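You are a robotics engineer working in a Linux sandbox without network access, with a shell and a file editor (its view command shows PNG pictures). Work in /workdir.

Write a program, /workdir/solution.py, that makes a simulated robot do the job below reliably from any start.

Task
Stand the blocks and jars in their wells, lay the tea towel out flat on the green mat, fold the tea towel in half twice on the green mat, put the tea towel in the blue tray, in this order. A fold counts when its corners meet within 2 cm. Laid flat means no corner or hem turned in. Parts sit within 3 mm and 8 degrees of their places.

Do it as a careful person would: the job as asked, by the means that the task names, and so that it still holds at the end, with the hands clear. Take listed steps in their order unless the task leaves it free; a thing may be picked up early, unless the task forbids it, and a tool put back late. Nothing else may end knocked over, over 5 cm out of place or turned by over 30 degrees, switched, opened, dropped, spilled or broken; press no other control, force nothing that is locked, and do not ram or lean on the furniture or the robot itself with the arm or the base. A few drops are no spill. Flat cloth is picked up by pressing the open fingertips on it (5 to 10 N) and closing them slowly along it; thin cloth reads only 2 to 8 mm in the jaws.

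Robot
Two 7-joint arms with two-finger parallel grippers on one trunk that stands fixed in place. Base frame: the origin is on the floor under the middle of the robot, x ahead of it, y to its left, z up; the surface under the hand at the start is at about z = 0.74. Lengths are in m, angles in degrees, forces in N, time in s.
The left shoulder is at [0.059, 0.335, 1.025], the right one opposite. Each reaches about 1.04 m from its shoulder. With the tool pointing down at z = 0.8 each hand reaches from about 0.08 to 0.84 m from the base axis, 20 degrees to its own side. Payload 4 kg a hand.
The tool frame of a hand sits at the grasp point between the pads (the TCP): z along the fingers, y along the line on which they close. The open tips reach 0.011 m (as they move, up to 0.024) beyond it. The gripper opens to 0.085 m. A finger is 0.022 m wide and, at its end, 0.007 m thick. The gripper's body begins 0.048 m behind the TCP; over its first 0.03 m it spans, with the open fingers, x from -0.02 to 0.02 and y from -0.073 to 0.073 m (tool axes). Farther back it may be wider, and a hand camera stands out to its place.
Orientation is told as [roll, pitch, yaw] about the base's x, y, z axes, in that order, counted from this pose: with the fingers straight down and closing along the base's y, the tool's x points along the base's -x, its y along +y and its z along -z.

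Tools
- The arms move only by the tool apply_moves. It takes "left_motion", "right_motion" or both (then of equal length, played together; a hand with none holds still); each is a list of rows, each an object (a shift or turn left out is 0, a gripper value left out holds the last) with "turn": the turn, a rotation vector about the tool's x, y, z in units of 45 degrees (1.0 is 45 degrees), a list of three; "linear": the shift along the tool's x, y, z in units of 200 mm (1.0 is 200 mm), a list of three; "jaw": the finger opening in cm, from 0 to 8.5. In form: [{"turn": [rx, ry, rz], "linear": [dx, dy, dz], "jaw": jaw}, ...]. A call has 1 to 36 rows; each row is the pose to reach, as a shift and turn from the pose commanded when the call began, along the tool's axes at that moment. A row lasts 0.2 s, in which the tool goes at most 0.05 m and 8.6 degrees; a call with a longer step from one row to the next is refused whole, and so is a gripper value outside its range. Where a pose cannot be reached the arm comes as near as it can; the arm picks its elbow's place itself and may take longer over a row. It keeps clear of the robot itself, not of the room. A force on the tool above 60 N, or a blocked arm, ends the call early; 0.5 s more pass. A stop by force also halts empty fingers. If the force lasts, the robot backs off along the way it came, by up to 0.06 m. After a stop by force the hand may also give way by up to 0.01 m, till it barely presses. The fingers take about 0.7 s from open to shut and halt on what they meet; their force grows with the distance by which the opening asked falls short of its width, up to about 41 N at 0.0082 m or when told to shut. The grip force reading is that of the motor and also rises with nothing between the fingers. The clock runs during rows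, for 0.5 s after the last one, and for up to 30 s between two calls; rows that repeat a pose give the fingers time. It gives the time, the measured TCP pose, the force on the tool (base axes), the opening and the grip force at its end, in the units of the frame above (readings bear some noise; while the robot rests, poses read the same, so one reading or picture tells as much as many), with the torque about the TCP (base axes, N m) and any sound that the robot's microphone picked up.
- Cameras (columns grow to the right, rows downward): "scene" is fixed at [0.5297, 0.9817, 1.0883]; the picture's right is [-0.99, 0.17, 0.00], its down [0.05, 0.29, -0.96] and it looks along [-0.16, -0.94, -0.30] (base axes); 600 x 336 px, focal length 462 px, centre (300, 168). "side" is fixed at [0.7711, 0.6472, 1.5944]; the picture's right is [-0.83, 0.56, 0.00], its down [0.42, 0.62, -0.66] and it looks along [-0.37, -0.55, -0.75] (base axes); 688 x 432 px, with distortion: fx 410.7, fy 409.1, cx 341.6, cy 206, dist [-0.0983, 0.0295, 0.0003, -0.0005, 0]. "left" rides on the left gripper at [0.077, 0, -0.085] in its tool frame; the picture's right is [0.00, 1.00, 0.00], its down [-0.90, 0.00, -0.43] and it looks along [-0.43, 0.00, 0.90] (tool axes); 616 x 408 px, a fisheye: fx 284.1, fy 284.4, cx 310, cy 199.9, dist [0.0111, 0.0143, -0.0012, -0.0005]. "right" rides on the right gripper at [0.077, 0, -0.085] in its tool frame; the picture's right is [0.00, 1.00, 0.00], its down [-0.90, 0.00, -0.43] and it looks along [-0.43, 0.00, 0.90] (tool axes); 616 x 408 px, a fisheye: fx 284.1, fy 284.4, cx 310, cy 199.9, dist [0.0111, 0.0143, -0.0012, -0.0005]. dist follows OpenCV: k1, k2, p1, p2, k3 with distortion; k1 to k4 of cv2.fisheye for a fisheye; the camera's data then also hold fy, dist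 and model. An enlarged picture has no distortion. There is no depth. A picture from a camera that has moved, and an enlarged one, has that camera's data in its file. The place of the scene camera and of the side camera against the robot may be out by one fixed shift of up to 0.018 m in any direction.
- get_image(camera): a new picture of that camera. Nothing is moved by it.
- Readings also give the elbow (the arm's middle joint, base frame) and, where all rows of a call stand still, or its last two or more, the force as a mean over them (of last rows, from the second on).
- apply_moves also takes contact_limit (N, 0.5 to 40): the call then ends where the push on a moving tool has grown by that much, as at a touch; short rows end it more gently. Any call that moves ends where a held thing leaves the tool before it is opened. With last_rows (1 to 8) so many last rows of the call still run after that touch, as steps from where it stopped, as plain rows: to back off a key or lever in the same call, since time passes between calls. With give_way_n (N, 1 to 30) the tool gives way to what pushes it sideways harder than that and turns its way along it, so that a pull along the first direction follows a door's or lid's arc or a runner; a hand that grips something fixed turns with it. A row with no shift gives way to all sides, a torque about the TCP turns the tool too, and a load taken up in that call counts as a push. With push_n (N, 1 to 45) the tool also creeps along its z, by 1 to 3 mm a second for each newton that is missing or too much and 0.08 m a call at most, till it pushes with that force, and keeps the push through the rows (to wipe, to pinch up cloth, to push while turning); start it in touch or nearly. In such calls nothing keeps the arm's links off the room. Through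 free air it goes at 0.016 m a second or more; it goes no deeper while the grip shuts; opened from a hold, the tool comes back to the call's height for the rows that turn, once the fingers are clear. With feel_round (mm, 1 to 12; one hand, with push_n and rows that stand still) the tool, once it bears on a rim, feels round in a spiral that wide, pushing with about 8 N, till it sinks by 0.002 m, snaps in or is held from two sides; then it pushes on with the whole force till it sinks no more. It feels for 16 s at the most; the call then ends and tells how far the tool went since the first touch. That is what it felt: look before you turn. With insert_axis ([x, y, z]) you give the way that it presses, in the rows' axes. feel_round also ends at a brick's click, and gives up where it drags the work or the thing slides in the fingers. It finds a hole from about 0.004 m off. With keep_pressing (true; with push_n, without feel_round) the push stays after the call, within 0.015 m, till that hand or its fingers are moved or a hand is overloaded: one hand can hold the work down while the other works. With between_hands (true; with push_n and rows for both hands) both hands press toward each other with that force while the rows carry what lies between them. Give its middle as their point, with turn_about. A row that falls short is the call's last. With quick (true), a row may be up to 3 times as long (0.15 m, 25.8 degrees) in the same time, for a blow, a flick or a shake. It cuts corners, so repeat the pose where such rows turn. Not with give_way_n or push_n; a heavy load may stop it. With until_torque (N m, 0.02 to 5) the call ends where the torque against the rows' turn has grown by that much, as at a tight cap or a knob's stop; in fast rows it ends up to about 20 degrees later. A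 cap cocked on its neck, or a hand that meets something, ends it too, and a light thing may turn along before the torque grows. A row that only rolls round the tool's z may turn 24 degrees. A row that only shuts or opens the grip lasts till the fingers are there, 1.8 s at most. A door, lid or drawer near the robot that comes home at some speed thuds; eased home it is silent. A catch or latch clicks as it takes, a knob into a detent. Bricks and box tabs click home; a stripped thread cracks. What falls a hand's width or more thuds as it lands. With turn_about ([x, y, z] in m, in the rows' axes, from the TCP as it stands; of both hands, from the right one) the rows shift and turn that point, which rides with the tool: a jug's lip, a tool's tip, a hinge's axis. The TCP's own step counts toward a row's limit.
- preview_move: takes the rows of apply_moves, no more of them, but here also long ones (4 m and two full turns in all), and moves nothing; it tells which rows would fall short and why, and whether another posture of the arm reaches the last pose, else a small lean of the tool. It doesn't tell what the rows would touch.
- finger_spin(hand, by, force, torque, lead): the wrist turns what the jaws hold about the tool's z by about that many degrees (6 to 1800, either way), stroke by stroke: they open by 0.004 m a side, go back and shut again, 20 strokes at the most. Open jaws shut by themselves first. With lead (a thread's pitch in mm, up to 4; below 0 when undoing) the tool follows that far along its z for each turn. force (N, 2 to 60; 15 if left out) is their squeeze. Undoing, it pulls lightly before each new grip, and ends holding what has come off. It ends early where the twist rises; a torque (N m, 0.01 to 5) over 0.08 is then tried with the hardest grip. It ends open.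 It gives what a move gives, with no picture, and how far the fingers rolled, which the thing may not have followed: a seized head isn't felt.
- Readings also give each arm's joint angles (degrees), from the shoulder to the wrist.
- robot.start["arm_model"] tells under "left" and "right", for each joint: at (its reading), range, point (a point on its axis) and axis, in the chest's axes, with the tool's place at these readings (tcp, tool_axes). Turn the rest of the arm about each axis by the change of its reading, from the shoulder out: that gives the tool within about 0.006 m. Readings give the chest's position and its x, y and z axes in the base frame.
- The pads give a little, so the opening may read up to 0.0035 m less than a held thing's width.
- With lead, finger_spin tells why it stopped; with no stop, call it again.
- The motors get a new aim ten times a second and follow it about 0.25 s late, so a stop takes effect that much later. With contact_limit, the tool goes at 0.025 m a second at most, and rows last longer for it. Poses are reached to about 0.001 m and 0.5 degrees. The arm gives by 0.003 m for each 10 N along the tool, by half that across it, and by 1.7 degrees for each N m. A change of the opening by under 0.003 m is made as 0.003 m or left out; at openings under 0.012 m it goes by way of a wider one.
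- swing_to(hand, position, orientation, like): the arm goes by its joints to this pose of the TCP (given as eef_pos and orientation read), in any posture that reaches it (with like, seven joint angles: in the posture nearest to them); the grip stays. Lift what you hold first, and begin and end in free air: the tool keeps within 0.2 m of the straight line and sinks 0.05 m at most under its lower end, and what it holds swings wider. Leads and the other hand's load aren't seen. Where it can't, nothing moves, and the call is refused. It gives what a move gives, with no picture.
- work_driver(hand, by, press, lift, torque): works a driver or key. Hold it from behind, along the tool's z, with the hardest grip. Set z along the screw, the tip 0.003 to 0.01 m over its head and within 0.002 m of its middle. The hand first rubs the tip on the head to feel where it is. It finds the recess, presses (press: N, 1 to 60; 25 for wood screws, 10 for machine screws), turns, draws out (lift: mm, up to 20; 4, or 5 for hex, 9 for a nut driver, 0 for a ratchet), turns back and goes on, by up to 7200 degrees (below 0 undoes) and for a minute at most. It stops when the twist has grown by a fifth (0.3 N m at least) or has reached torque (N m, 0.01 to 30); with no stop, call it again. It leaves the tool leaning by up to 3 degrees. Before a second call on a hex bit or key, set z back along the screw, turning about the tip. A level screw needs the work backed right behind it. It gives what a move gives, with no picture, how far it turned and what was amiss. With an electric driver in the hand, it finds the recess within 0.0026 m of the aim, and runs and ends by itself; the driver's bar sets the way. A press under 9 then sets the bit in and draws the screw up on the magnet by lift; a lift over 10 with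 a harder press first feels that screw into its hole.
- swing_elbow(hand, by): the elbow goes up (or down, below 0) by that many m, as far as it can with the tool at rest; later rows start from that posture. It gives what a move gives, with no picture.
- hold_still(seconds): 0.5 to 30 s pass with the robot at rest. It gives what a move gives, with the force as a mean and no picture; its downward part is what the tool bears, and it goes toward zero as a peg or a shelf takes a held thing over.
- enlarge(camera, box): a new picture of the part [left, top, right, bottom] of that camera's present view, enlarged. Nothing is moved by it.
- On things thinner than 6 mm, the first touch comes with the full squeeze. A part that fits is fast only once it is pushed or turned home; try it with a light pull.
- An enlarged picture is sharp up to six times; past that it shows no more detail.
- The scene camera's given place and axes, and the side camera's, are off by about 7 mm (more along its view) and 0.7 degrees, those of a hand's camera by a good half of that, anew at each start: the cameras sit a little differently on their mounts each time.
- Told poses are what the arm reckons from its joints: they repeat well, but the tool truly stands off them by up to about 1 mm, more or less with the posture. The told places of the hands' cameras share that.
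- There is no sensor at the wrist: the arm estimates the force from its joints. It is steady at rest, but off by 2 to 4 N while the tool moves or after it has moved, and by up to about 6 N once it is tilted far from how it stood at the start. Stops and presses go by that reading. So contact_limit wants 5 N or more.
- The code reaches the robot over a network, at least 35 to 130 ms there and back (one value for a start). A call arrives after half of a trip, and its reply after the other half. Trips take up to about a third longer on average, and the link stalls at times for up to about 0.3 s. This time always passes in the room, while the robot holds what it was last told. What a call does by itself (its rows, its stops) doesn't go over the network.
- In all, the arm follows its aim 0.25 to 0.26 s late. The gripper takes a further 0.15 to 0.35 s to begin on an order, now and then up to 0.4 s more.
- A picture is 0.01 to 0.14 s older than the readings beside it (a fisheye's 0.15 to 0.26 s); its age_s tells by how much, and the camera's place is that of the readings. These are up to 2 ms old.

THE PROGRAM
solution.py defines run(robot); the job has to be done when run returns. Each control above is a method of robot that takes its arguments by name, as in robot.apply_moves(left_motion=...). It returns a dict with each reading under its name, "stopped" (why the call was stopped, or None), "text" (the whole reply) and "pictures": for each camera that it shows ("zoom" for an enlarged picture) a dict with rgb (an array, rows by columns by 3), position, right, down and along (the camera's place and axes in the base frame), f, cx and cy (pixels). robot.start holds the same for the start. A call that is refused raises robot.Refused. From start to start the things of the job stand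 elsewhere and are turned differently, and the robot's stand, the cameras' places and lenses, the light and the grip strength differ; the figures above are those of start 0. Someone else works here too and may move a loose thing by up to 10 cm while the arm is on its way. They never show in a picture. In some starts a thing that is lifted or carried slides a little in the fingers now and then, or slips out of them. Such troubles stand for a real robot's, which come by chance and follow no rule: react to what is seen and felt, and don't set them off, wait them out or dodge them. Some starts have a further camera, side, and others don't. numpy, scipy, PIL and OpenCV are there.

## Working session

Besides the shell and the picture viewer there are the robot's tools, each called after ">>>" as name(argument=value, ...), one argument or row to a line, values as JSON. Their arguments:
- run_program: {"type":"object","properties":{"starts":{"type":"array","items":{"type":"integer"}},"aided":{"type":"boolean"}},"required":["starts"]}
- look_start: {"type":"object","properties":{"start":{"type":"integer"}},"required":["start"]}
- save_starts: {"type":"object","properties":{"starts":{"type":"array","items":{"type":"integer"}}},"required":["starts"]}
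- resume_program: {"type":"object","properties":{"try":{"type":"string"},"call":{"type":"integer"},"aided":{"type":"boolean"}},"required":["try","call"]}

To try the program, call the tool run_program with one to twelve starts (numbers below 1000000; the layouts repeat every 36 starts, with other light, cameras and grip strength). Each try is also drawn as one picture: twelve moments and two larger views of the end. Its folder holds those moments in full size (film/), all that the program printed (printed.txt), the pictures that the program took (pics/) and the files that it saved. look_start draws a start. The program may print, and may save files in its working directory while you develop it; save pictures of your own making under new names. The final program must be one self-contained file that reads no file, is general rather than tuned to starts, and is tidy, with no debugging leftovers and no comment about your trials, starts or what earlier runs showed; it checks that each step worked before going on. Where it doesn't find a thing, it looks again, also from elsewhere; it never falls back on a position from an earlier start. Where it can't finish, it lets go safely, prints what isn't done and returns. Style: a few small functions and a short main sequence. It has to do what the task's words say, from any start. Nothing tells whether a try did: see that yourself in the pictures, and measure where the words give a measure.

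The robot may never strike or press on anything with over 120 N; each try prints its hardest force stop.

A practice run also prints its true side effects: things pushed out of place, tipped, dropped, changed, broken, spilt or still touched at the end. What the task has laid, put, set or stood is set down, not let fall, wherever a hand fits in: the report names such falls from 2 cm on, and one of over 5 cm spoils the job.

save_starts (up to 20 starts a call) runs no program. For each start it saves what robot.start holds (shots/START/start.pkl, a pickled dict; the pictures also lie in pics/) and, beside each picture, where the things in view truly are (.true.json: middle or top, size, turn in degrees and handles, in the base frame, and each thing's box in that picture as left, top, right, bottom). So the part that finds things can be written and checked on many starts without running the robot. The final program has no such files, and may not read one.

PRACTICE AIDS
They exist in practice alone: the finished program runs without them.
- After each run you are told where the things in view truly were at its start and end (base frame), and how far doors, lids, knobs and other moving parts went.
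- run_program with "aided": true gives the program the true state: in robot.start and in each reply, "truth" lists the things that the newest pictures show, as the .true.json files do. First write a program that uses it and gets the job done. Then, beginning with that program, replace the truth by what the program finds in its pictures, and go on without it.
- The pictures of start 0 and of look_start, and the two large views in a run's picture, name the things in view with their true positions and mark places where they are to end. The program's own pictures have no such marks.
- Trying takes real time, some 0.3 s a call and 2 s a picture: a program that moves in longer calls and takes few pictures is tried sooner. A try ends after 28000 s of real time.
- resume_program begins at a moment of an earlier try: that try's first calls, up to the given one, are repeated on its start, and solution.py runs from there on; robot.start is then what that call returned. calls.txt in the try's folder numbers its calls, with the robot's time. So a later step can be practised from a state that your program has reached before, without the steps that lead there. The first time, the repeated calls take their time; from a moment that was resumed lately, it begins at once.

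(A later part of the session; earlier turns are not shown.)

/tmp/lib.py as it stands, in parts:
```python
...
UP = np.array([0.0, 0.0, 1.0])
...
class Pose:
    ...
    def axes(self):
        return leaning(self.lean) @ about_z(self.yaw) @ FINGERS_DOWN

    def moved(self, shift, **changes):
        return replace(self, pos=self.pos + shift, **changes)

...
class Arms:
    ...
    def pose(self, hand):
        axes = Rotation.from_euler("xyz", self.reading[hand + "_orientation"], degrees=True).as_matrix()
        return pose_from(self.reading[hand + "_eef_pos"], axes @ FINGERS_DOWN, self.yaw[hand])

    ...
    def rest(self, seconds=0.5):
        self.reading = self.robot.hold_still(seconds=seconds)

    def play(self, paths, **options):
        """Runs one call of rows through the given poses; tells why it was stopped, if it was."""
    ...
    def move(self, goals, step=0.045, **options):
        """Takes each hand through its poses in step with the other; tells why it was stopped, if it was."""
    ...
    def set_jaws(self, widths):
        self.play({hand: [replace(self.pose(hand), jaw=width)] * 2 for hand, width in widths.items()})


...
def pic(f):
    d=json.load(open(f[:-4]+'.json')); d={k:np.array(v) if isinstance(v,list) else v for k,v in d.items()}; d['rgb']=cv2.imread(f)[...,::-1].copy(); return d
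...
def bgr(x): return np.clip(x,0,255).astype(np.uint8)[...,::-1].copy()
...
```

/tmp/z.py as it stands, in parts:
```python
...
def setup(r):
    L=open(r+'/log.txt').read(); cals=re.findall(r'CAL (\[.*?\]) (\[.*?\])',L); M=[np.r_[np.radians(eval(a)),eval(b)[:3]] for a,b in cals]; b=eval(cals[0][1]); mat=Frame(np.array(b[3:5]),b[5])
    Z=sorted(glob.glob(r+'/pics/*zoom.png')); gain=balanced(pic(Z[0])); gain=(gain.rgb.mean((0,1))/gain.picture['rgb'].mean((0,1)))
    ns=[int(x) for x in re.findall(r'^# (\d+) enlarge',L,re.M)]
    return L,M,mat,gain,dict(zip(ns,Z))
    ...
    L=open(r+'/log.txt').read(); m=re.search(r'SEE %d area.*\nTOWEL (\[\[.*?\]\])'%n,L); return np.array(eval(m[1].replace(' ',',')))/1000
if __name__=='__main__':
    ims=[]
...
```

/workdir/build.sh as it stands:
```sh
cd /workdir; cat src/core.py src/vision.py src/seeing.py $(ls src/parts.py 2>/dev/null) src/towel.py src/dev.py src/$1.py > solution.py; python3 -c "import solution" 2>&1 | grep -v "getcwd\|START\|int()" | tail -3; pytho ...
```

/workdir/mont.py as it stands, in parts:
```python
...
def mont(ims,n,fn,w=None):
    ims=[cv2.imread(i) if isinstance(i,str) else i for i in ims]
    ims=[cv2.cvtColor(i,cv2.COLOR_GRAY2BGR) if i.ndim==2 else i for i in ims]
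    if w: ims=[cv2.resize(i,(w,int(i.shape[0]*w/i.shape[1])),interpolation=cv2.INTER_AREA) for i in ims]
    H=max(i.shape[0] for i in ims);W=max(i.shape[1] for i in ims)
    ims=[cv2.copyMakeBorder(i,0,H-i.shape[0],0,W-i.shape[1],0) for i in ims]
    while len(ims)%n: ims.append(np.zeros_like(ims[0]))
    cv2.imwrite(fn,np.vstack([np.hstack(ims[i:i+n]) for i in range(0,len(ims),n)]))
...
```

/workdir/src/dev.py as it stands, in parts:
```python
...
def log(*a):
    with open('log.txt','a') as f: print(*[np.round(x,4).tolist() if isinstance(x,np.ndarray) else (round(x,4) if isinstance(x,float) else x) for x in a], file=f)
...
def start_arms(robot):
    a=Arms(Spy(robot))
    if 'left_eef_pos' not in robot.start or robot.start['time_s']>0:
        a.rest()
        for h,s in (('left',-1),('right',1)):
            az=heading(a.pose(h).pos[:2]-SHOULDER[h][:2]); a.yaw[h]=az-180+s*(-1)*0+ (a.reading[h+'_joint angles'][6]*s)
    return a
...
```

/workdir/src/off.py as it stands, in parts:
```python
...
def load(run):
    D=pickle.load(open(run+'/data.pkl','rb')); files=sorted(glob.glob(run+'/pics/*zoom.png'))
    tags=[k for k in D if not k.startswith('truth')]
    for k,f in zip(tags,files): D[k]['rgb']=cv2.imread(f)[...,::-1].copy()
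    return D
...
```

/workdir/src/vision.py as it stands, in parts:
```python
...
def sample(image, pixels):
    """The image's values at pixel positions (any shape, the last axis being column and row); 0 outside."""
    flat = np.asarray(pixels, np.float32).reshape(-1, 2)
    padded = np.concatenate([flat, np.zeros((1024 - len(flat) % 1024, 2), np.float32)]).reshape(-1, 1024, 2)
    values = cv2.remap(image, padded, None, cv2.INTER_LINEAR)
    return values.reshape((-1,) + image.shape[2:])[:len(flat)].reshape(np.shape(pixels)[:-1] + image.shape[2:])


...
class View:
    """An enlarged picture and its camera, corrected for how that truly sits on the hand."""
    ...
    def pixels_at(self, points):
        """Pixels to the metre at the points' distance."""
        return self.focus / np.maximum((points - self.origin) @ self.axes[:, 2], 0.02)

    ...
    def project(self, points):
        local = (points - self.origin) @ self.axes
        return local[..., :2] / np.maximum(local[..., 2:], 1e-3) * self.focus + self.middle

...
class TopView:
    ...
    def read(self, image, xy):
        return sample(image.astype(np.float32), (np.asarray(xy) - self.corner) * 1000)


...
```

View /workdir/v/m.png

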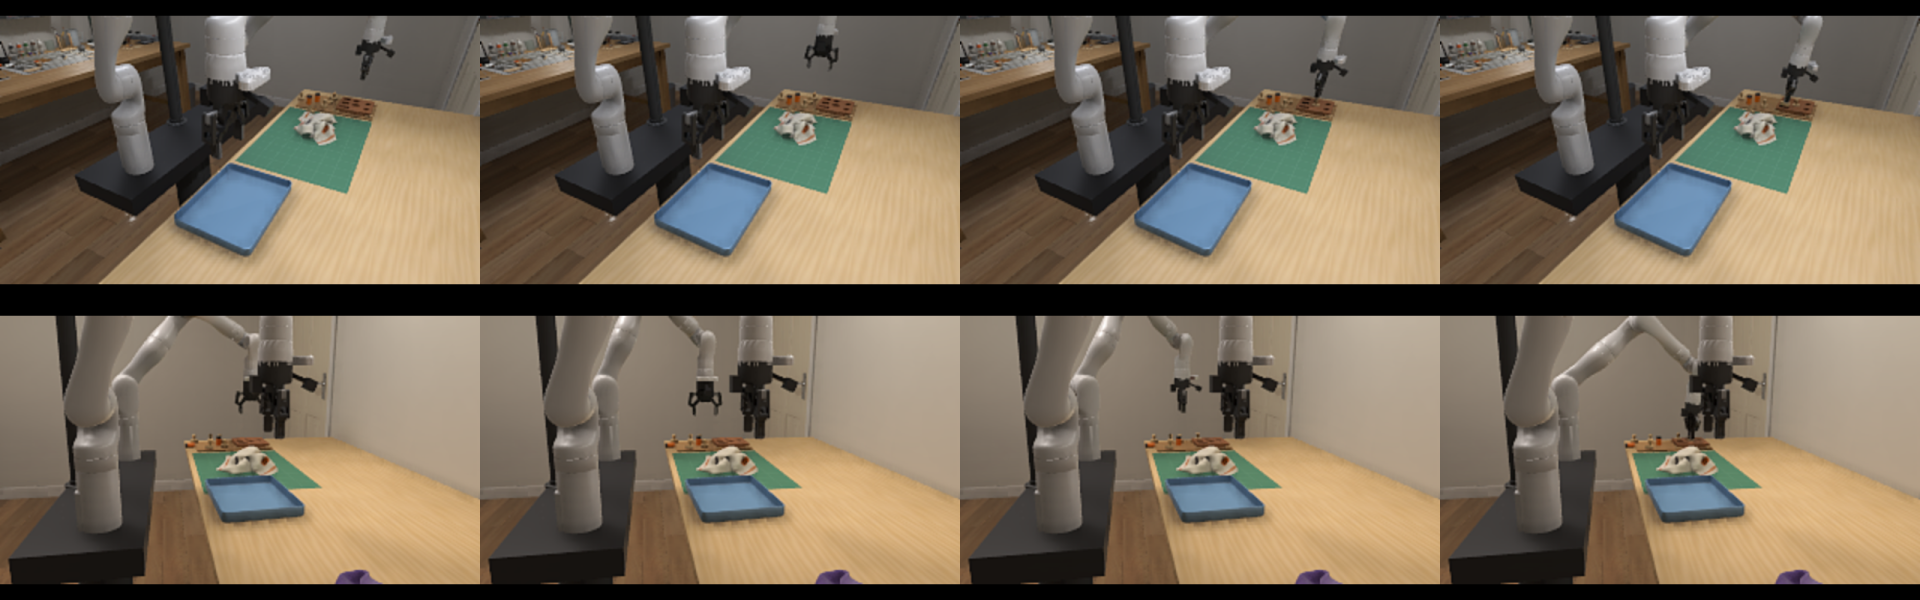

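```bash
cd /workdir; cat > /tmp/w.py <<'E'
from z import *
def crops(r,p,lo,hi,size=0.05):
    L,M,mat,gain,Z=setup(r); ims=[]
    for n,f in Z.items():
        if lo<=n<=hi:
            v=View(pic(f),M[0],gain); c=v.project(np.array(p)); s=v.pixels_at(np.array(p))*size; H,W=v.rgb.shape[:2]
            if -s/2<c[0]<W+s/2 and -s/2<c[1]<H+s/2:
                g=np.dstack(np.meshgrid(np.linspace(-s,s,240),np.linspace(-s,s,240)))+c
                im=bgr(sample(v.rgb,g)); cv2.putText(im,f'{r[-3:]}:{n}',(5,20),0,.6,(0,255,255),2); ims.append(im)
    return ims
if __name__=='__main__':
    mont(crops('runs/026_start114',[0.341,0.483,0.769],38,165)+crops('runs/026_start140',[0.341,0.568,0.769],38,165),10,'v/m.png',190)
E
python3 /tmp/w.py; grep -c "" runs/026_start114/printed.txt; grep -il "thud" runs/026_start114/* 2>/dev/null
```

```text
4
```

View /workdir/v/m.png

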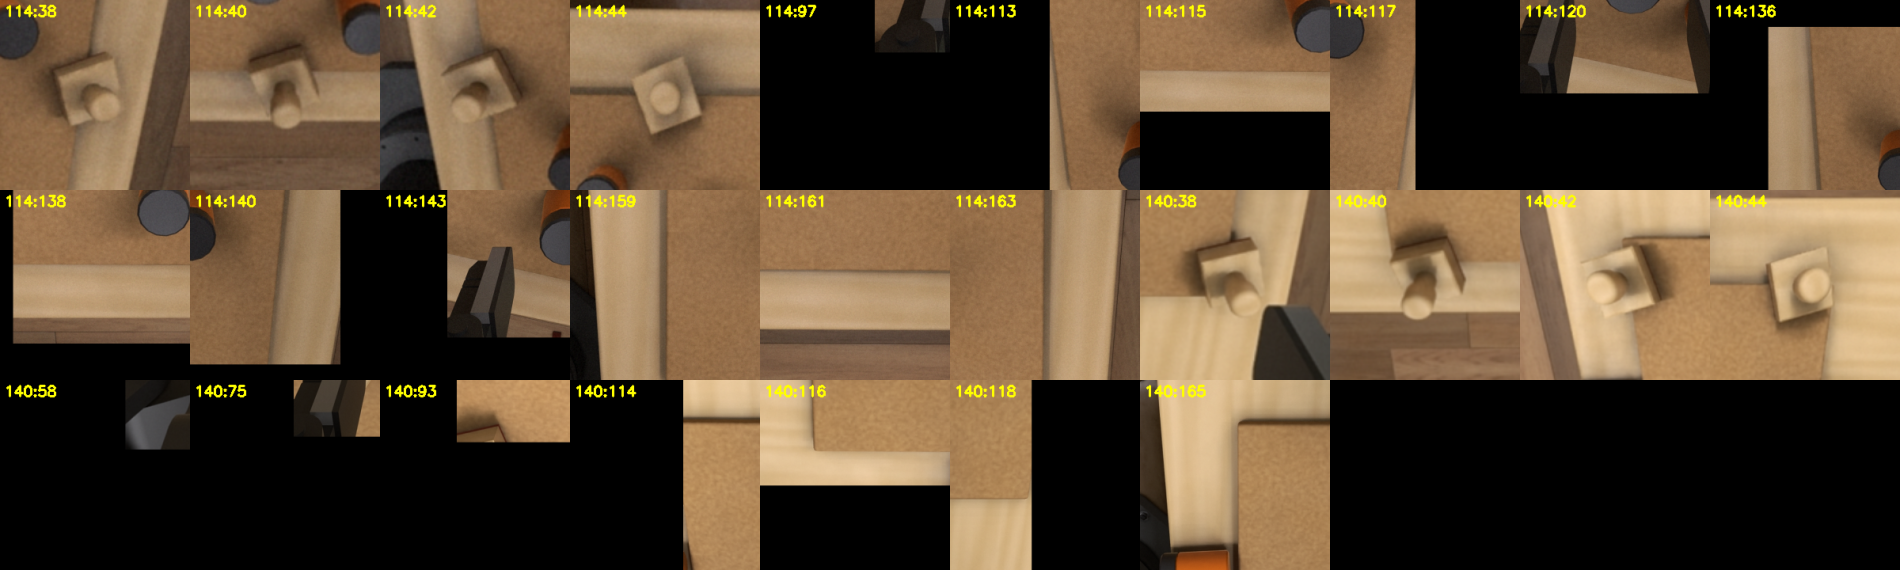

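```bash
cd /workdir; for s in 115 124 109 134; do echo "--- $s"; grep -B1 -A3 "^held.*\(oblon\|squar\)" runs/026_start$s/log.txt | grep -v "^#\|^--" | cut -c1-170; done; echo; cat runs/026_*/log.txt | grep "^lowered" | awk '{gsub(/[\[\],]/,""); printf "%.0f ", $4}'; echo; cat runs/02[01]_*/log.txt | grep "^lowered" | awk '{gsub(/[\[\],]/,""); printf "%.0f ", $4}'
```

```text
--- 115
slides 0.3329 0.3901 0.3834 0.372
held 58 oblon tilt 9 sc 0.39 | oblon tilt 7 d [-2.4, -1.5, -3.7] yaw 0.1 | slid [-4.1, 1.6, 5.6] [-0.3, 8.8, -1.4]
holder [-0.08, 0.3024, 0.0008] -0.1181 0.5989
slides 0.3627 0.3661 0.3382 0.3815
held 171 squar tilt 0 sc 0.36 | squar tilt 1 d [-0.4, -0.0, -0.3] yaw 0.1 | slid [-0.5, -0.8, 0.0] [0.1, 0.0, -0.8]
holder [1.3299, 0.2587, 0.0007] -0.0531 0.4954
--- 124
slides 0.397 0.3983 0.3639 0.3258
held 133 squar tilt 0 sc 0.40 | squar tilt 0 d [-0.9, -0.1, -0.1] yaw -0.2 | slid [-0.1, 0.6, -0.1] [0.0, -0.1, -0.0]
holder [-0.4138, 0.8737, 0.0009] -0.1995 0.5428
slides 0.2902 0.3182 0.3369 0.2872
held 248 oblon tilt 4 sc 0.34 | oblon tilt 0 d [-2.0, 2.8, -4.9] yaw -4.1 | slid [-4.8, -1.1, 4.7] [0.2, 4.2, 4.1]
holder [-0.5238, 0.6299, -0.0002] 0.1303 0.4884
--- 109
slides 0.2924 0.3249 0.3028 0.3566
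held 126 oblon tilt 0 sc 0.36 | oblon tilt 2 d [-4.3, -1.9, -12.6] yaw -1.2 | slid [-5.3, -0.5, 12.4] [-0.2, 0.4, 1.2]
holder [-0.1305, 0.3738, 0.0019] 0.2528 0.5226
--- 134
slides 0.3514 0.3607 0.3685 0.3379
held 148 oblon tilt 1 sc 0.35 | oblon tilt 2 d [-0.6, -0.6, 0.8] yaw 4.0 | slid [-0.5, 0.9, 0.1] [0.1, -0.1, -4.2]
holder [-0.414, 2.1243, 0.0011] 0.2737 0.4686
slides 0.2761 0.3229 0.2895 0.3233
held 254 squar tilt 2 sc 0.32 | squar tilt 1 d [-4.3, -2.2, -11.6] yaw 0.6 | slid [-4.7, -0.5, 11.7] [0.5, -2.7, -0.4]
holder [0.0426, -0.5695, 0.001] -0.3611 0.4487
slides 0.372 0.3751 0.4123 0.2869
held 290 squar tilt 5 sc 0.41 | squar tilt 1 d [-2.0, 4.7, -3.8] yaw -2.0 | slid [-4.8, -1.9, 4.2] [0.1, 4.6, 1.9]
holder [1.5965, 0.9963, 0.0012] -0.4216 0.4419
slides 0.2572 0.3039 0.2997 0.3124
held 296 squar tilt 6 sc 0.31 | squar tilt 8 d [-6.0, 7.5, -14.5] yaw 0.2 | slid [-3.4, 0.5, 8.5] [-0.2, 6.7, -3.2]
holder [2.2112, 0.3522, 0.0009] -0.1404 0.4303

10 9 -0 -1 9 -1 10 -1 11 -1 9 -1 -5 -0 -2 10 8 7 2 -2 9 -1 9 -1 7 -1 -3 10 10 11 6 8 8 -1 -1 11 9 9 -1 9 -1 9 7 -0 -1 -1 -1 -1 -0 9 10 -1 8 10 10 8 -1 8 -1 -2 6 11 -3 -6 -1 -1 8 -2 19 18 11 9 11 0 -1 -2 11 10 2 8 7 -2 -1 -1 0 -1 -1 -1 9 7 11 9 -1 -2 -1 
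0 0 -0 9 10 12 9 1 -2 1 11 9 0 0 9 9 0 11 -0 -2 -0 -0 10 -1 -0 0 3 11 10 0 -0 0 -1 10 11 -2 13 13 13 1 1 -2 0 -0 11 12 -1 11 10 -0 -2 10 -1 0 10 11 11 -1 10 9 11 12 1 11 -1 -1 11 9 -2 14 10 12 11 -1 -1 -0 -0 12 -1 8 -1 11 -1 -2 -1 -3 -2 
```

```bash
cd /workdir; cat > /tmp/h.py <<'E'
import re,glob,numpy as np,sys
for r in sorted(glob.glob('runs/%s_*'%sys.argv[1])):
    L=open(r+'/log.txt').read()
    for m in re.finditer(r'slides (.*)\nheld (\d+) (.{5}) tilt (\d+) sc \S+ \| .{5} tilt (\d+) d (\[.*?\]) yaw (\S+) \| slid (\[.*?\]) (\[.*?\])\n(?:holder (\[.*?\]).*\n(?:#.*\n)*lowered (\[.*?\]).*\n(?:#.*\n)*felt (\[.*?\]))?',L):
        sc=np.array(m[1].split(),float); f=lambda k:np.round(eval(m[k]),1).tolist() if m[k] else None
        if len(sys.argv)>2 or sc.max()-sc[0]>0.03 or np.abs(eval(m[6])).max()>2: print(r[-3:],m[2],m[3],round(sc[0],2),((sc[1:]-sc[0])*100).round().astype(int),'tilt',m[4],m[5],'err',m[6],m[7],'slid',m[8],'low',m[11] and round(f(11)[2]),'felt',f(12))
E
python3 /tmp/h.py 026 | sed 's/, / /g'; python3 /tmp/h.py 026 all | wc -l
```

```text
109 58 round 0.34 [ 4  2 -4] tilt 0 1 err [-0.0 1.0 -0.1] 11.0 slid [0.1 -0.6 0.0] low 10 felt [-0.7 -0.7 -0.8]
109 81 ink j 0.39 [7 7 7] tilt 1 0 err [-2.4 -0.1 -2.2] 11.6 slid [-1.9 0.1 2.4] low 9 felt [-2.7 0.9 -3.5]
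109 104 six-s 0.26 [-2  0  3] tilt 0 2 err [0.1 -0.5 0.0] 0.9 slid [-0.7 0.3 -0.1] low 0 felt [0.1 0.4 -0.4]
109 126 oblon 0.29 [3 1 6] tilt 0 2 err [-4.3 -1.9 -12.6] -1.2 slid [-5.3 -0.5 12.4] low -1 felt [-0.2 -0.2 -1.3]
109 148 ink j 0.41 [7 4 4] tilt 2 0 err [-0.5 0.5 -0.6] -6.6 slid [-0.3 -1.5 1.2] low 9 felt [-1.7 -2.0 -2.2]
109 171 three 0.4 [ 0  0 -6] tilt 0 1 err [8.5 5.8 -0.1] -0.8 slid [-0.0 -0.9 0.0] low -1 felt [0.4 0.1 -1.1]
112 148 three 0.44 [ 4  4 -4] tilt 4 0 err [-2.8 -0.2 -2.1] 0.6 slid [-2.1 0.5 2.6] low 9 felt [-1.8 -0.6 -3.5]
112 195 ink j 0.33 [ 8 10  8] tilt 1 2 err [1.2 -0.0 -5.8] 9.2 slid [-3.5 0.2 4.3] low None felt None
114 80 oblon 0.34 [ 2  4 -2] tilt 7 2 err [-2.4 -0.1 -3.0] 0.5 slid [-4.3 0.2 3.2] low -2 felt [-0.4 0.0 -1.7]
114 125 ink j 0.39 [14 14 15] tilt 2 0 err [-1.8 -0.3 -3.6] 2.9 slid [-2.6 0.9 3.4] low 8 felt [-3.0 0.9 -4.2]
114 148 ink j 0.43 [5 6 7] tilt 2 1 err [-1.9 -1.2 -3.3] 6.9 slid [-2.4 -0.2 3.8] low 8 felt [-2.3 0.3 -4.3]
114 180 three 0.42 [8 4 4] tilt 4 1 err [0.7 -0.4 2.1] -0.1 slid [1.7 0.9 0.1] low None felt None
114 204 three 0.29 [ 3  4 -1] tilt 4 0 err [-1.8 -1.6 -2.5] 1.9 slid [-3.1 1.0 2.9] low -2 felt [0.2 -0.5 -2.0]
115 58 oblon 0.33 [6 5 4] tilt 9 7 err [-2.4 -1.5 -3.7] 0.1 slid [-4.1 1.6 5.6] low 9 felt [-2.8 -1.5 2.6]
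115 81 six-s 0.31 [ 7 -2  0] tilt 4 0 err [-0.8 -0.9 -1.3] 2.9 slid [-1.7 0.7 1.3] low -1 felt [-0.0 -1.1 -0.8]
115 103 round 0.28 [7 1 3] tilt 2 0 err [0.0 -0.6 -1.1] 1.7 slid [-0.1 0.4 1.2] low 9 felt [-0.2 -1.2 -1.8]
115 126 three 0.34 [ 3 -1 -9] tilt 0 1 err [8.4 4.6 -0.0] -0.7 slid [-0.3 -0.5 0.0] low -1 felt [-0.0 -0.4 -1.1]
115 148 ink j 0.42 [  4   3 -10] tilt 0 0 err [-1.7 -0.5 -2.0] -5.4 slid [-1.3 -0.5 2.1] low 7 felt [0.7 0.3 -3.4]
115 195 ink j 0.29 [5 6 5] tilt 4 4 err [0.2 -0.1 -2.6] 2.4 slid [-1.7 -0.2 3.3] low None felt None
117 110 round 0.3 [ 2 -3  0] tilt 0 0 err [-4.0 -0.5 -5.3] -3.3 slid [-2.9 -0.8 -0.0] low 6 felt [-5.8 -0.3 -6.4]
117 133 ink j 0.41 [ 9 10 10] tilt 2 0 err [-3.3 0.1 -3.3] -13.9 slid [-2.7 -0.1 3.2] low 8 felt [-4.4 0.8 -4.3]
117 156 ink j 0.4 [ 9  4 10] tilt 1 1 err [-3.5 -0.2 -3.4] -9.7 slid [-3.0 -0.4 3.2] low 8 felt [-3.7 0.1 -4.1]
117 201 three 0.33 [ 1 -1 -9] tilt 0 0 err [7.4 6.4 -0.7] -0.0 slid [-0.5 0.1 0.0] low -1 felt [-0.3 0.4 -1.0]
124 81 six-s 0.3 [ 3  6 -1] tilt 4 0 err [-1.5 -1.4 -2.7] 4.5 slid [-3.5 0.8 2.7] low 9 felt [1.2 -0.2 1.5]
124 110 ink j 0.46 [1 5 1] tilt 1 0 err [-2.3 -1.1 -3.1] -9.7 slid [-2.2 -0.5 2.6] low 9 felt [-1.6 0.3 -3.5]
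124 161 ink j 0.45 [  4   4 -15] tilt 0 0 err [-2.2 -0.5 -2.8] -4.0 slid [-1.8 -0.2 2.3] low 9 felt [-3.8 0.0 -3.6]
124 193 three 0.41 [6 5 5] tilt 5 2 err [0.9 0.6 -2.0] -0.3 slid [-0.4 -0.1 3.7] low None felt None
124 217 three 0.32 [6 6 1] tilt 2 0 err [-1.9 8.7 -1.8] 2.0 slid [-2.2 0.5 2.2] low 9 felt [-0.6 0.4 -6.3]
124 248 oblon 0.29 [3 5 0] tilt 4 0 err [-2.0 2.8 -4.9] -4.1 slid [-4.8 -1.1 4.7] low 7 felt [0.7 -0.7 2.2]
125 108 ink j 0.49 [ 0  3 -2] tilt 0 0 err [-0.4 -0.6 0.7] 11.2 slid [-0.0 0.8 0.0] low -1 felt [-0.1 0.3 -1.0]
125 202 ink j 0.44 [7 3 7] tilt 2 0 err [-0.9 -0.8 -1.6] 8.1 slid [-0.2 0.7 2.4] low 9 felt [0.7 0.2 -2.4]
130 103 ink j 0.45 [3 7 5] tilt 0 0 err [-1.5 -0.4 -3.4] 5.1 slid [-2.3 0.3 3.2] low 8 felt [-2.8 -1.3 -4.5]
130 172 ink j 0.43 [10  4  6] tilt 2 0 err [0.5 0.3 -2.1] 3.9 slid [0.1 -0.2 1.4] low 8 felt [0.4 0.3 -3.0]
130 195 three 0.41 [ 4  4 -2] tilt 0 1 err [7.7 -4.3 -0.3] -0.3 slid [-1.3 -0.6 -0.1] low -2 felt [0.0 0.1 -1.5]
134 58 round 0.25 [4 6 5] tilt 6 0 err [-4.1 -2.0 -5.0] -4.6 slid [-5.3 0.2 4.8] low 8 felt [-1.3 -1.2 3.3]
134 103 ink j 0.41 [ 9  6 -9] tilt 2 1 err [-1.6 0.8 -1.0] 8.5 slid [-0.1 -0.8 0.7] low -2 felt [-0.5 -0.5 -1.7]
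134 125 three 0.3 [1 5 4] tilt 5 0 err [-12.4 0.6 -6.4] 1.3 slid [-5.5 0.1 6.7] low 6 felt [-0.3 -1.4 1.7]
134 180 ink j 0.29 [25 25 13] tilt 88 90 err [0.9 2.9 -3.2] -6.6 slid [-3.6 -1.1 2.5] low None felt None
134 202 ink j 0.34 [ 2 -1  5] tilt 2 2 err [1.7 1.4 -8.6] -0.4 slid [-5.7 -0.9 9.0] low None felt None
134 224 ink j 0.49 [  7   2 -13] tilt 2 1 err [-1.1 0.4 -0.5] 8.4 slid [0.3 -1.2 -0.1] low -1 felt [-0.2 -0.1 -0.7]
134 254 squar 0.28 [5 1 5] tilt 2 1 err [-4.3 -2.2 -11.6] 0.6 slid [-4.7 -0.5 11.7] low -1 felt [0.1 0.2 -0.6]
134 290 squar 0.37 [ 0  4 -9] tilt 5 1 err [-2.0 4.7 -3.8] -2.0 slid [-4.8 -1.9 4.2] low 8 felt [0.3 0.4 4.3]
134 296 squar 0.26 [5 4 6] tilt 6 8 err [-6.0 7.5 -14.5] 0.2 slid [-3.4 0.5 8.5] low -2 felt [0.6 -0.2 -1.8]
134 344 three 0.28 [ 1 -4  4] tilt 0 1 err [2.8 2.0 7.7] 0.2 slid [0.3 -0.2 0.0] low 19 felt [-0.0 -0.2 18.9]
134 348 three 0.3 [ 1 -1  2] tilt 0 1 err [2.9 2.2 8.1] 0.1 slid [0.6 0.2 0.0] low 18 felt [1.6 0.3 18.2]
134 353 three 0.27 [ 4  1 -2] tilt 3 4 err [-1.7 -0.9 0.3] 1.9 slid [-5.0 -1.8 7.4] low 11 felt [0.9 0.7 -1.9]
134 384 round 0.35 [4 3 0] tilt 6 3 err [-3.2 -0.4 -1.9] 4.7 slid [-4.1 0.7 3.2] low 9 felt [-0.5 -0.9 -1.8]
137 95 six-s 0.39 [ 3  2 -8] tilt 0 3 err [-0.6 -0.4 0.4] 1.0 slid [-0.0 0.3 -0.0] low 0 felt [-0.4 -0.2 0.1]
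137 117 three 0.33 [3 2 1] tilt 0 0 err [-9.7 5.5 -0.3] -0.9 slid [-0.2 -0.4 -0.1] low -1 felt [0.4 0.0 -1.0]
137 139 ink j 0.38 [ 8  7 -5] tilt 2 0 err [-0.7 0.7 -0.9] 14.5 slid [0.2 -0.9 0.9] low -2 felt [-0.7 -0.0 -2.0]
137 255 ink j 0.43 [3 7 5] tilt 2 0 err [-0.6 0.2 -1.2] 3.9 slid [-0.1 -0.1 1.2] low 8 felt [1.7 0.1 -2.6]
139 64 ink j 0.45 [4 2 5] tilt 2 0 err [-2.8 -0.7 -4.9] 13.8 slid [-2.9 0.1 4.3] low 7 felt [-2.7 0.5 -5.3]
139 93 ink j 0.43 [ 4  3 10] tilt 2 0 err [-0.4 0.1 -1.3] 4.2 slid [0.0 -0.2 1.0] low -2 felt [-0.4 0.4 -2.0]
139 160 three 0.36 [-8  3  3] tilt 0 1 err [7.3 -4.7 -0.6] -0.2 slid [-1.6 -1.0 0.0] low -1 felt [0.4 0.3 -1.2]
139 182 oblon 0.3 [6 1 3] tilt 0 1 err [1.1 0.2 0.8] -0.1 slid [0.6 0.6 -1.0] low 0 felt [0.2 0.5 0.3]
140 80 six-s 0.34 [4 1 0] tilt 4 1 err [-1.4 -0.2 -1.8] 3.5 slid [-2.6 0.5 2.1] low 9 felt [-0.6 -2.9 -3.9]
140 103 ink j 0.47 [  2   5 -12] tilt 1 0 err [-2.4 -0.0 -2.6] 0.2 slid [-2.0 -0.6 2.8] low 7 felt [-2.6 2.7 -4.3]
140 132 oblon 0.36 [ 9  6 -9] tilt 11 2 err [-3.0 1.8 -4.4] -6.2 slid [-5.2 -0.4 1.3] low 9 felt [-0.6 1.2 -2.2]
140 183 ink j 0.41 [18 18  0] tilt 88 90 err [-0.1 -0.7 -3.3] -3.0 slid [-2.5 -0.1 2.9] low None felt None
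140 207 ink j 0.32 [8 7 4] tilt 5 4 err [1.2 0.4 -1.6] -4.7 slid [-1.8 -0.6 1.9] low None felt None
95
```

```bash
cd /workdir; grep "^# " runs/026_start140/log.txt | sed -n 103,112p | sed 's/ e\[[^]]*\]//g' | cut -c1-200; cat > src/e10.py <<'E'
def tr(a,tag):
    o=a.robot.get_image(camera='scene'); log('T',tag,[(t['name'][:12],t.get('centre'),t.get('yaw'),t.get('tilt')) for t in o['truth'] if t['name'][:5] in('squar','print')])
def run(robot):
    a=start_arms(robot); tr(a,'start')
    here=a.pose('left'); a.play({'left':[here]*2},push_n=8,feel_round=3,insert_axis=(here.axes.T@-UP).tolist()); log(a.reading['text'][-700:]); tr(a,'felt')
    a.move({'left':a.pose('left').moved(0.001*UP)}); a.set_jaws({'left':0.04}); tr(a,'open'); a.move({'left':a.pose('left').moved(0.03*UP)}); a.rest(5); log(a.reading['text'][-300:]); tr(a,'up')
E
./build.sh e10
```

```text
# 103 enlarge 1s    
# 104 mv 2s 262.6 l [0.6509 0.5242 0.8261] [0.1 -0.9 -168.5] F[0.1 -0.5 0.3] w0.0235 g36  
# 105 mv 1s 263.6 l [0.6511 0.5231 0.8179] [-0.1 -1.3 -169.0] F[0.0 -0.3 0.1] w0.0235 g36  
# 106 mv 3s 266.0 l [0.6504 0.5237 0.811] [0.1 -0.9 -168.5] F[0.5 -0.7 -0.3] w0.0235 g36 stopped in row 9 (left hand): the force on the tool changed by as much 
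# 107 mv 33s 283.7 l [0.6478 0.5264 0.8] [0.0 0.1 -168.7] F[3.5 -3.1 8.3] w0.0235 g36  
# 108 mv 2s 284.5 l [0.6478 0.5266 0.8] [0.0 0.1 -168.7] F[4.0 -3.0 7.0] w0.0235 g36  
# 109 mv 3s 286.5 l [0.6478 0.5266 0.8001] [0.0 0.1 -168.6] F[0.1 0.1 -0.3] w0.0405 g0  
# 110 mv 1s 287.7 l [0.6425 0.5295 0.8241] [0.1 -0.7 -168.7] F[0.3 -0.2 -0.3] w0.0405 g0  
# 111 mv 1s 288.7 l [0.6425 0.5297 0.8987] [-0.1 -0.8 -168.7] F[0.8 0.5 -1.0] w0.0405 g0  
# 112 swing_to 3s 292.6 l [0.4193 0.5872 0.9087] [0.2 -0.1 -90.2] F[1.2 0.4 0.5] w0.0405 g0  
  File "<string>", line 1, in <module>
    import solution
  File "/workdir/solution.py", line 1791, in <module>
```

>>> resume_program(
  try="runs/026_start140",
  call=106,
  aided=true,
)

```text
start 140: the program ran to its end; ended at 294 s after 10 calls; force stops 0; side effects: st block1 on the floor; picture: runs/027_start140/film.png
truly, at the start (base frame, m): round printing block middle [0.468, 0.435, 0.769], turned -90.0 degrees; square printing block middle [0.341, 0.568, 0.769], turned 105.0 degrees; oblong printing block middle [0.42, 0.576, 0.769], turned -180.0 degrees; three-sided printing block middle [0.405, 0.429, 0.769], turned -29.0 degrees; six-sided printing block middle [0.463, 0.557, 0.769], turned -78.0 degrees; ink jar middle [0.45, 0.495, 0.77], turned 154.0 degrees; ink jar middle [0.316, 0.496, 0.752], turned 93.0 degrees; tea towel middle [0.513, 0.132, 0.759], its own corners [[0.535, -0.007, 0.741], [0.578, 0.121, 0.741], [0.445, 0.214, 0.741], [0.431, 0.088, 0.743]], 27% lying open; green mat top [0.503, 0.12, 0.74], turned -90.0 degrees; linen tray top [0.439, -0.227, 0.744], turned -87.0 degrees; printing set board middle [0.513, 0.495, 0.748], turned -90.0 degrees; printing block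 holder middle [0.598, 0.495, 0.758], turned -90.0 degrees; blue tray middle [0.439, -0.227, 0.755], turned -87.0 degrees
truly, at the end (base frame, m): round printing block middle [0.552, 0.546, 0.775], turned -81.0 degrees; square printing block middle [0.459, 0.45, 0.02], turned -157.0 degrees; oblong printing block middle [0.422, 0.576, 0.769], turned 180.0 degrees; three-sided printing block middle [0.406, 0.429, 0.769], turned -29.0 degrees; six-sided printing block middle [0.602, 0.486, 0.775], turned -90.0 degrees; ink jar middle [0.65, 0.524, 0.776], turned 149.0 degrees; ink jar middle [0.316, 0.496, 0.752], turned 93.0 degrees; tea towel middle [0.513, 0.132, 0.759], its own corners [[0.535, -0.007, 0.741], [0.578, 0.121, 0.741], [0.445, 0.214, 0.741], [0.431, 0.088, 0.743]], 27% lying open; green mat top [0.503, 0.12, 0.74], turned -90.0 degrees; linen tray top [0.439, -0.227, 0.744], turned -87.0 degrees; printing block holder middle [0.6, 0.494, 0.758], turned -90.0 degrees; printing set board middle [0.515, 0.494, 0.748], turned -90.0 degrees; blue tray middle [0.439, -0.227, 0.755], turned -87.0 degrees; purple t-shirt middle [0.51, -0.78, 0.762], its own corners (two of the hem, then the upper outer ends) [[0.459, -0.803, 0.743], [0.514, -0.774, 0.742], [0.542, -0.842, 0.741], [0.466, -0.665, 0.741]], the middle of its top edge [0.555, -0.745, 0.742], 22% lying open
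```

```bash
cd /workdir; grep -v "^#" runs/027_*/log.txt | cut -c1-400; cat > /tmp/pre.py <<'E'
import json,glob,numpy as np
for s in range(36):
    T=[]
    for f in glob.glob(f'shots/{s}/pics/*.true.json'):
        d=json.load(open(f)); d=d if isinstance(d,list) else d.get('things',d)
        for t in d:
            if t.get('centre') not in [u.get('centre') for u in T] or 'mat' in t['name']: T.append(t)
    m=np.array([t for t in T if 'green mat' in t['name']][0]['top'][:2]); out=[]
    for t in T:
        if t['name'].endswith('block') or 'ink' in t['name']:
            p=np.array(t['centre'][:2])-m-[0.01,0.375]; g=np.abs(p)-[0.1725,0.095]
            if g.max()>-0.008 and t['tilt']<10 and t['centre'][2]>0.766 or p[0]<-0.17: out.append((t['name'][:4],t['tilt'],'near' if g[0]>g[1] else 'side',round(g.max()*1000),round((t['centre'][0]-m[0]+0.215)*1000)))
    print(s,out,end='; ')
E
python3 /tmp/pre.py | sed "s/'//g"
```

```text
T start [('square print', [0.341, 0.568, 0.769], 105.0, 0), ('printing blo', [0.599, 0.494, 0.758], -90.0, 0), ('printing set', [0.513, 0.494, 0.748], -90.0, 0)]
e: 35.4
left_joint angles: [-17.9, 56.1, 1.2, 62.4, -1.2, 62.2, 9.0]
left_elbow: [0.3911, 0.4421, 1.2589]
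right_eef_pos: [0.4495, -0.3998, 0.9698]
right_orientation: [0.2, 0.2, -179.9]
right_ft_force: [-0.8, -0.3, 1.3]
right_mean force: [-0.74, -0.51, 1.25]
right_moment: [0.09, 0.01, -0.02]
right_width: 0.0853
right_grip_force: 0.0
right_joint angles: [-8.6, 16.3, 2.0, 102.1, -0.5, 61.4, 10.9]
right_elbow: [0.176, -0.3529, 1.4288]
left joints allow a turn about the tool's z of: [190.0, -210.0]
the left tool went since the first touch: [-0.0002, 0.0009, -0.0002]
chest position: [-0.0003, -0.0003, 1.0248]
chest axes: [[1.0, 0.0, 0.0003], [0.0, 1.0, 0.0002], [-0.0003, -0.0002, 1.0]]
heard: thud
T felt [('square print', [0.459, 0.45, 0.02], -157.0, 0), ('printing blo', [0.6, 0.494, 0.758], -90.0, 0), ('printing set', [0.515, 0.494, 0.748], -90.0, 0)]
T open [('square print', [0.459, 0.45, 0.02], -157.0, 0), ('printing blo', [0.6, 0.494, 0.758], -90.0, 0), ('printing set', [0.515, 0.494, 0.748], -90.0, 0)]
 [-0.85, 0.0, 1.35]
right_moment: [-0.03, -0.01, 0.05]
right_width: 0.0853
right_grip_force: 0.1
right_joint angles: [-8.6, 16.3, 2.0, 102.1, -0.5, 61.4, 10.9]
right_elbow: [0.176, -0.3529, 1.4288]
chest position: [0.0, -0.0001, 1.0248]
chest axes: [[1.0, 0.0, 0.0], [0.0, 1.0, 0.0], [0.0, 0.0, 1.0]]
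T up [('square print', [0.459, 0.45, 0.02], -157.0, 0), ('printing blo', [0.6, 0.494, 0.758], -90.0, 0), ('printing set', [0.515, 0.494, 0.748], -90.0, 0)]
0 []; 1 [(squa, 35, near, 17, 36)]; 2 [(roun, 0, side, -4, 187)]; 3 [(roun, 0, side, -3, 185), (squa, 0, side, -2, 130), (six-, 0, side, -2, 198)]; 4 [(squa, 0, near, -1, 54)]; 5 []; 6 [(squa, 0, near, -1, 53)]; 7 []; 8 [(squa, 0, near, -6, 59), (thre, 0, side, 3, 61)]; 9 [(thre, 0, near, -5, 58), (six-, 0, side, -6, 180), (ink , 0, side, -1, 121)]; 10 [(squa, 0, near, 0, 53), (ink , 0, near, -4, 57)]; 11 [(ink , 0, near, -3, 56)]; 12 [(squa, 34, near, 17, 36)]; 13 [(six-, 0, side, -7, 162)]; 14 [(squa, 22, near, 13, 40), (six-, 0, side, -4, 152)]; 15 []; 16 [(oblo, 0, side, -7, 60)]; 17 []; 18 [(squa, 0, near, -3, 55)]; 19 [(thre, 0, near, -5, 58)]; 20 [(thre, 0, near, -5, 58)]; 21 []; 22 []; 23 [(thre, 24, near, 8, 45)]; 24 []; 25 [(squa, 29, near, 15, 38), (oblo, 0, side, -1, 60), (thre, 0, side, 2, 171)]; 26 [(roun, 0, side, -4, 186), (squa, 0, near, -5, 58), (oblo, 23, near, 9, 44), (thre, 0, side, -6, 119), (ink , 90, near, 39, 14)]; 27 []; 28 [(ink , 0, near, 0, 53)]; 29 [(squa, 21, near, 15, 38), (thre, 0, side, -4, 87)]; 30 [(ink , 0, near, -4, 57)]; 31 [(oblo, 21, side, 12, 52), (ink , 0, side, -2, 209)]; 32 [(squa, 0, near, -1, 53), (ink , 90, near, 25, 28)]; 33 [(thre, 0, side, -8, 88)]; 34 [(roun, 0, side, -6, 172), (squa, 0, side, -1, 58)]; 35 []; 
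```

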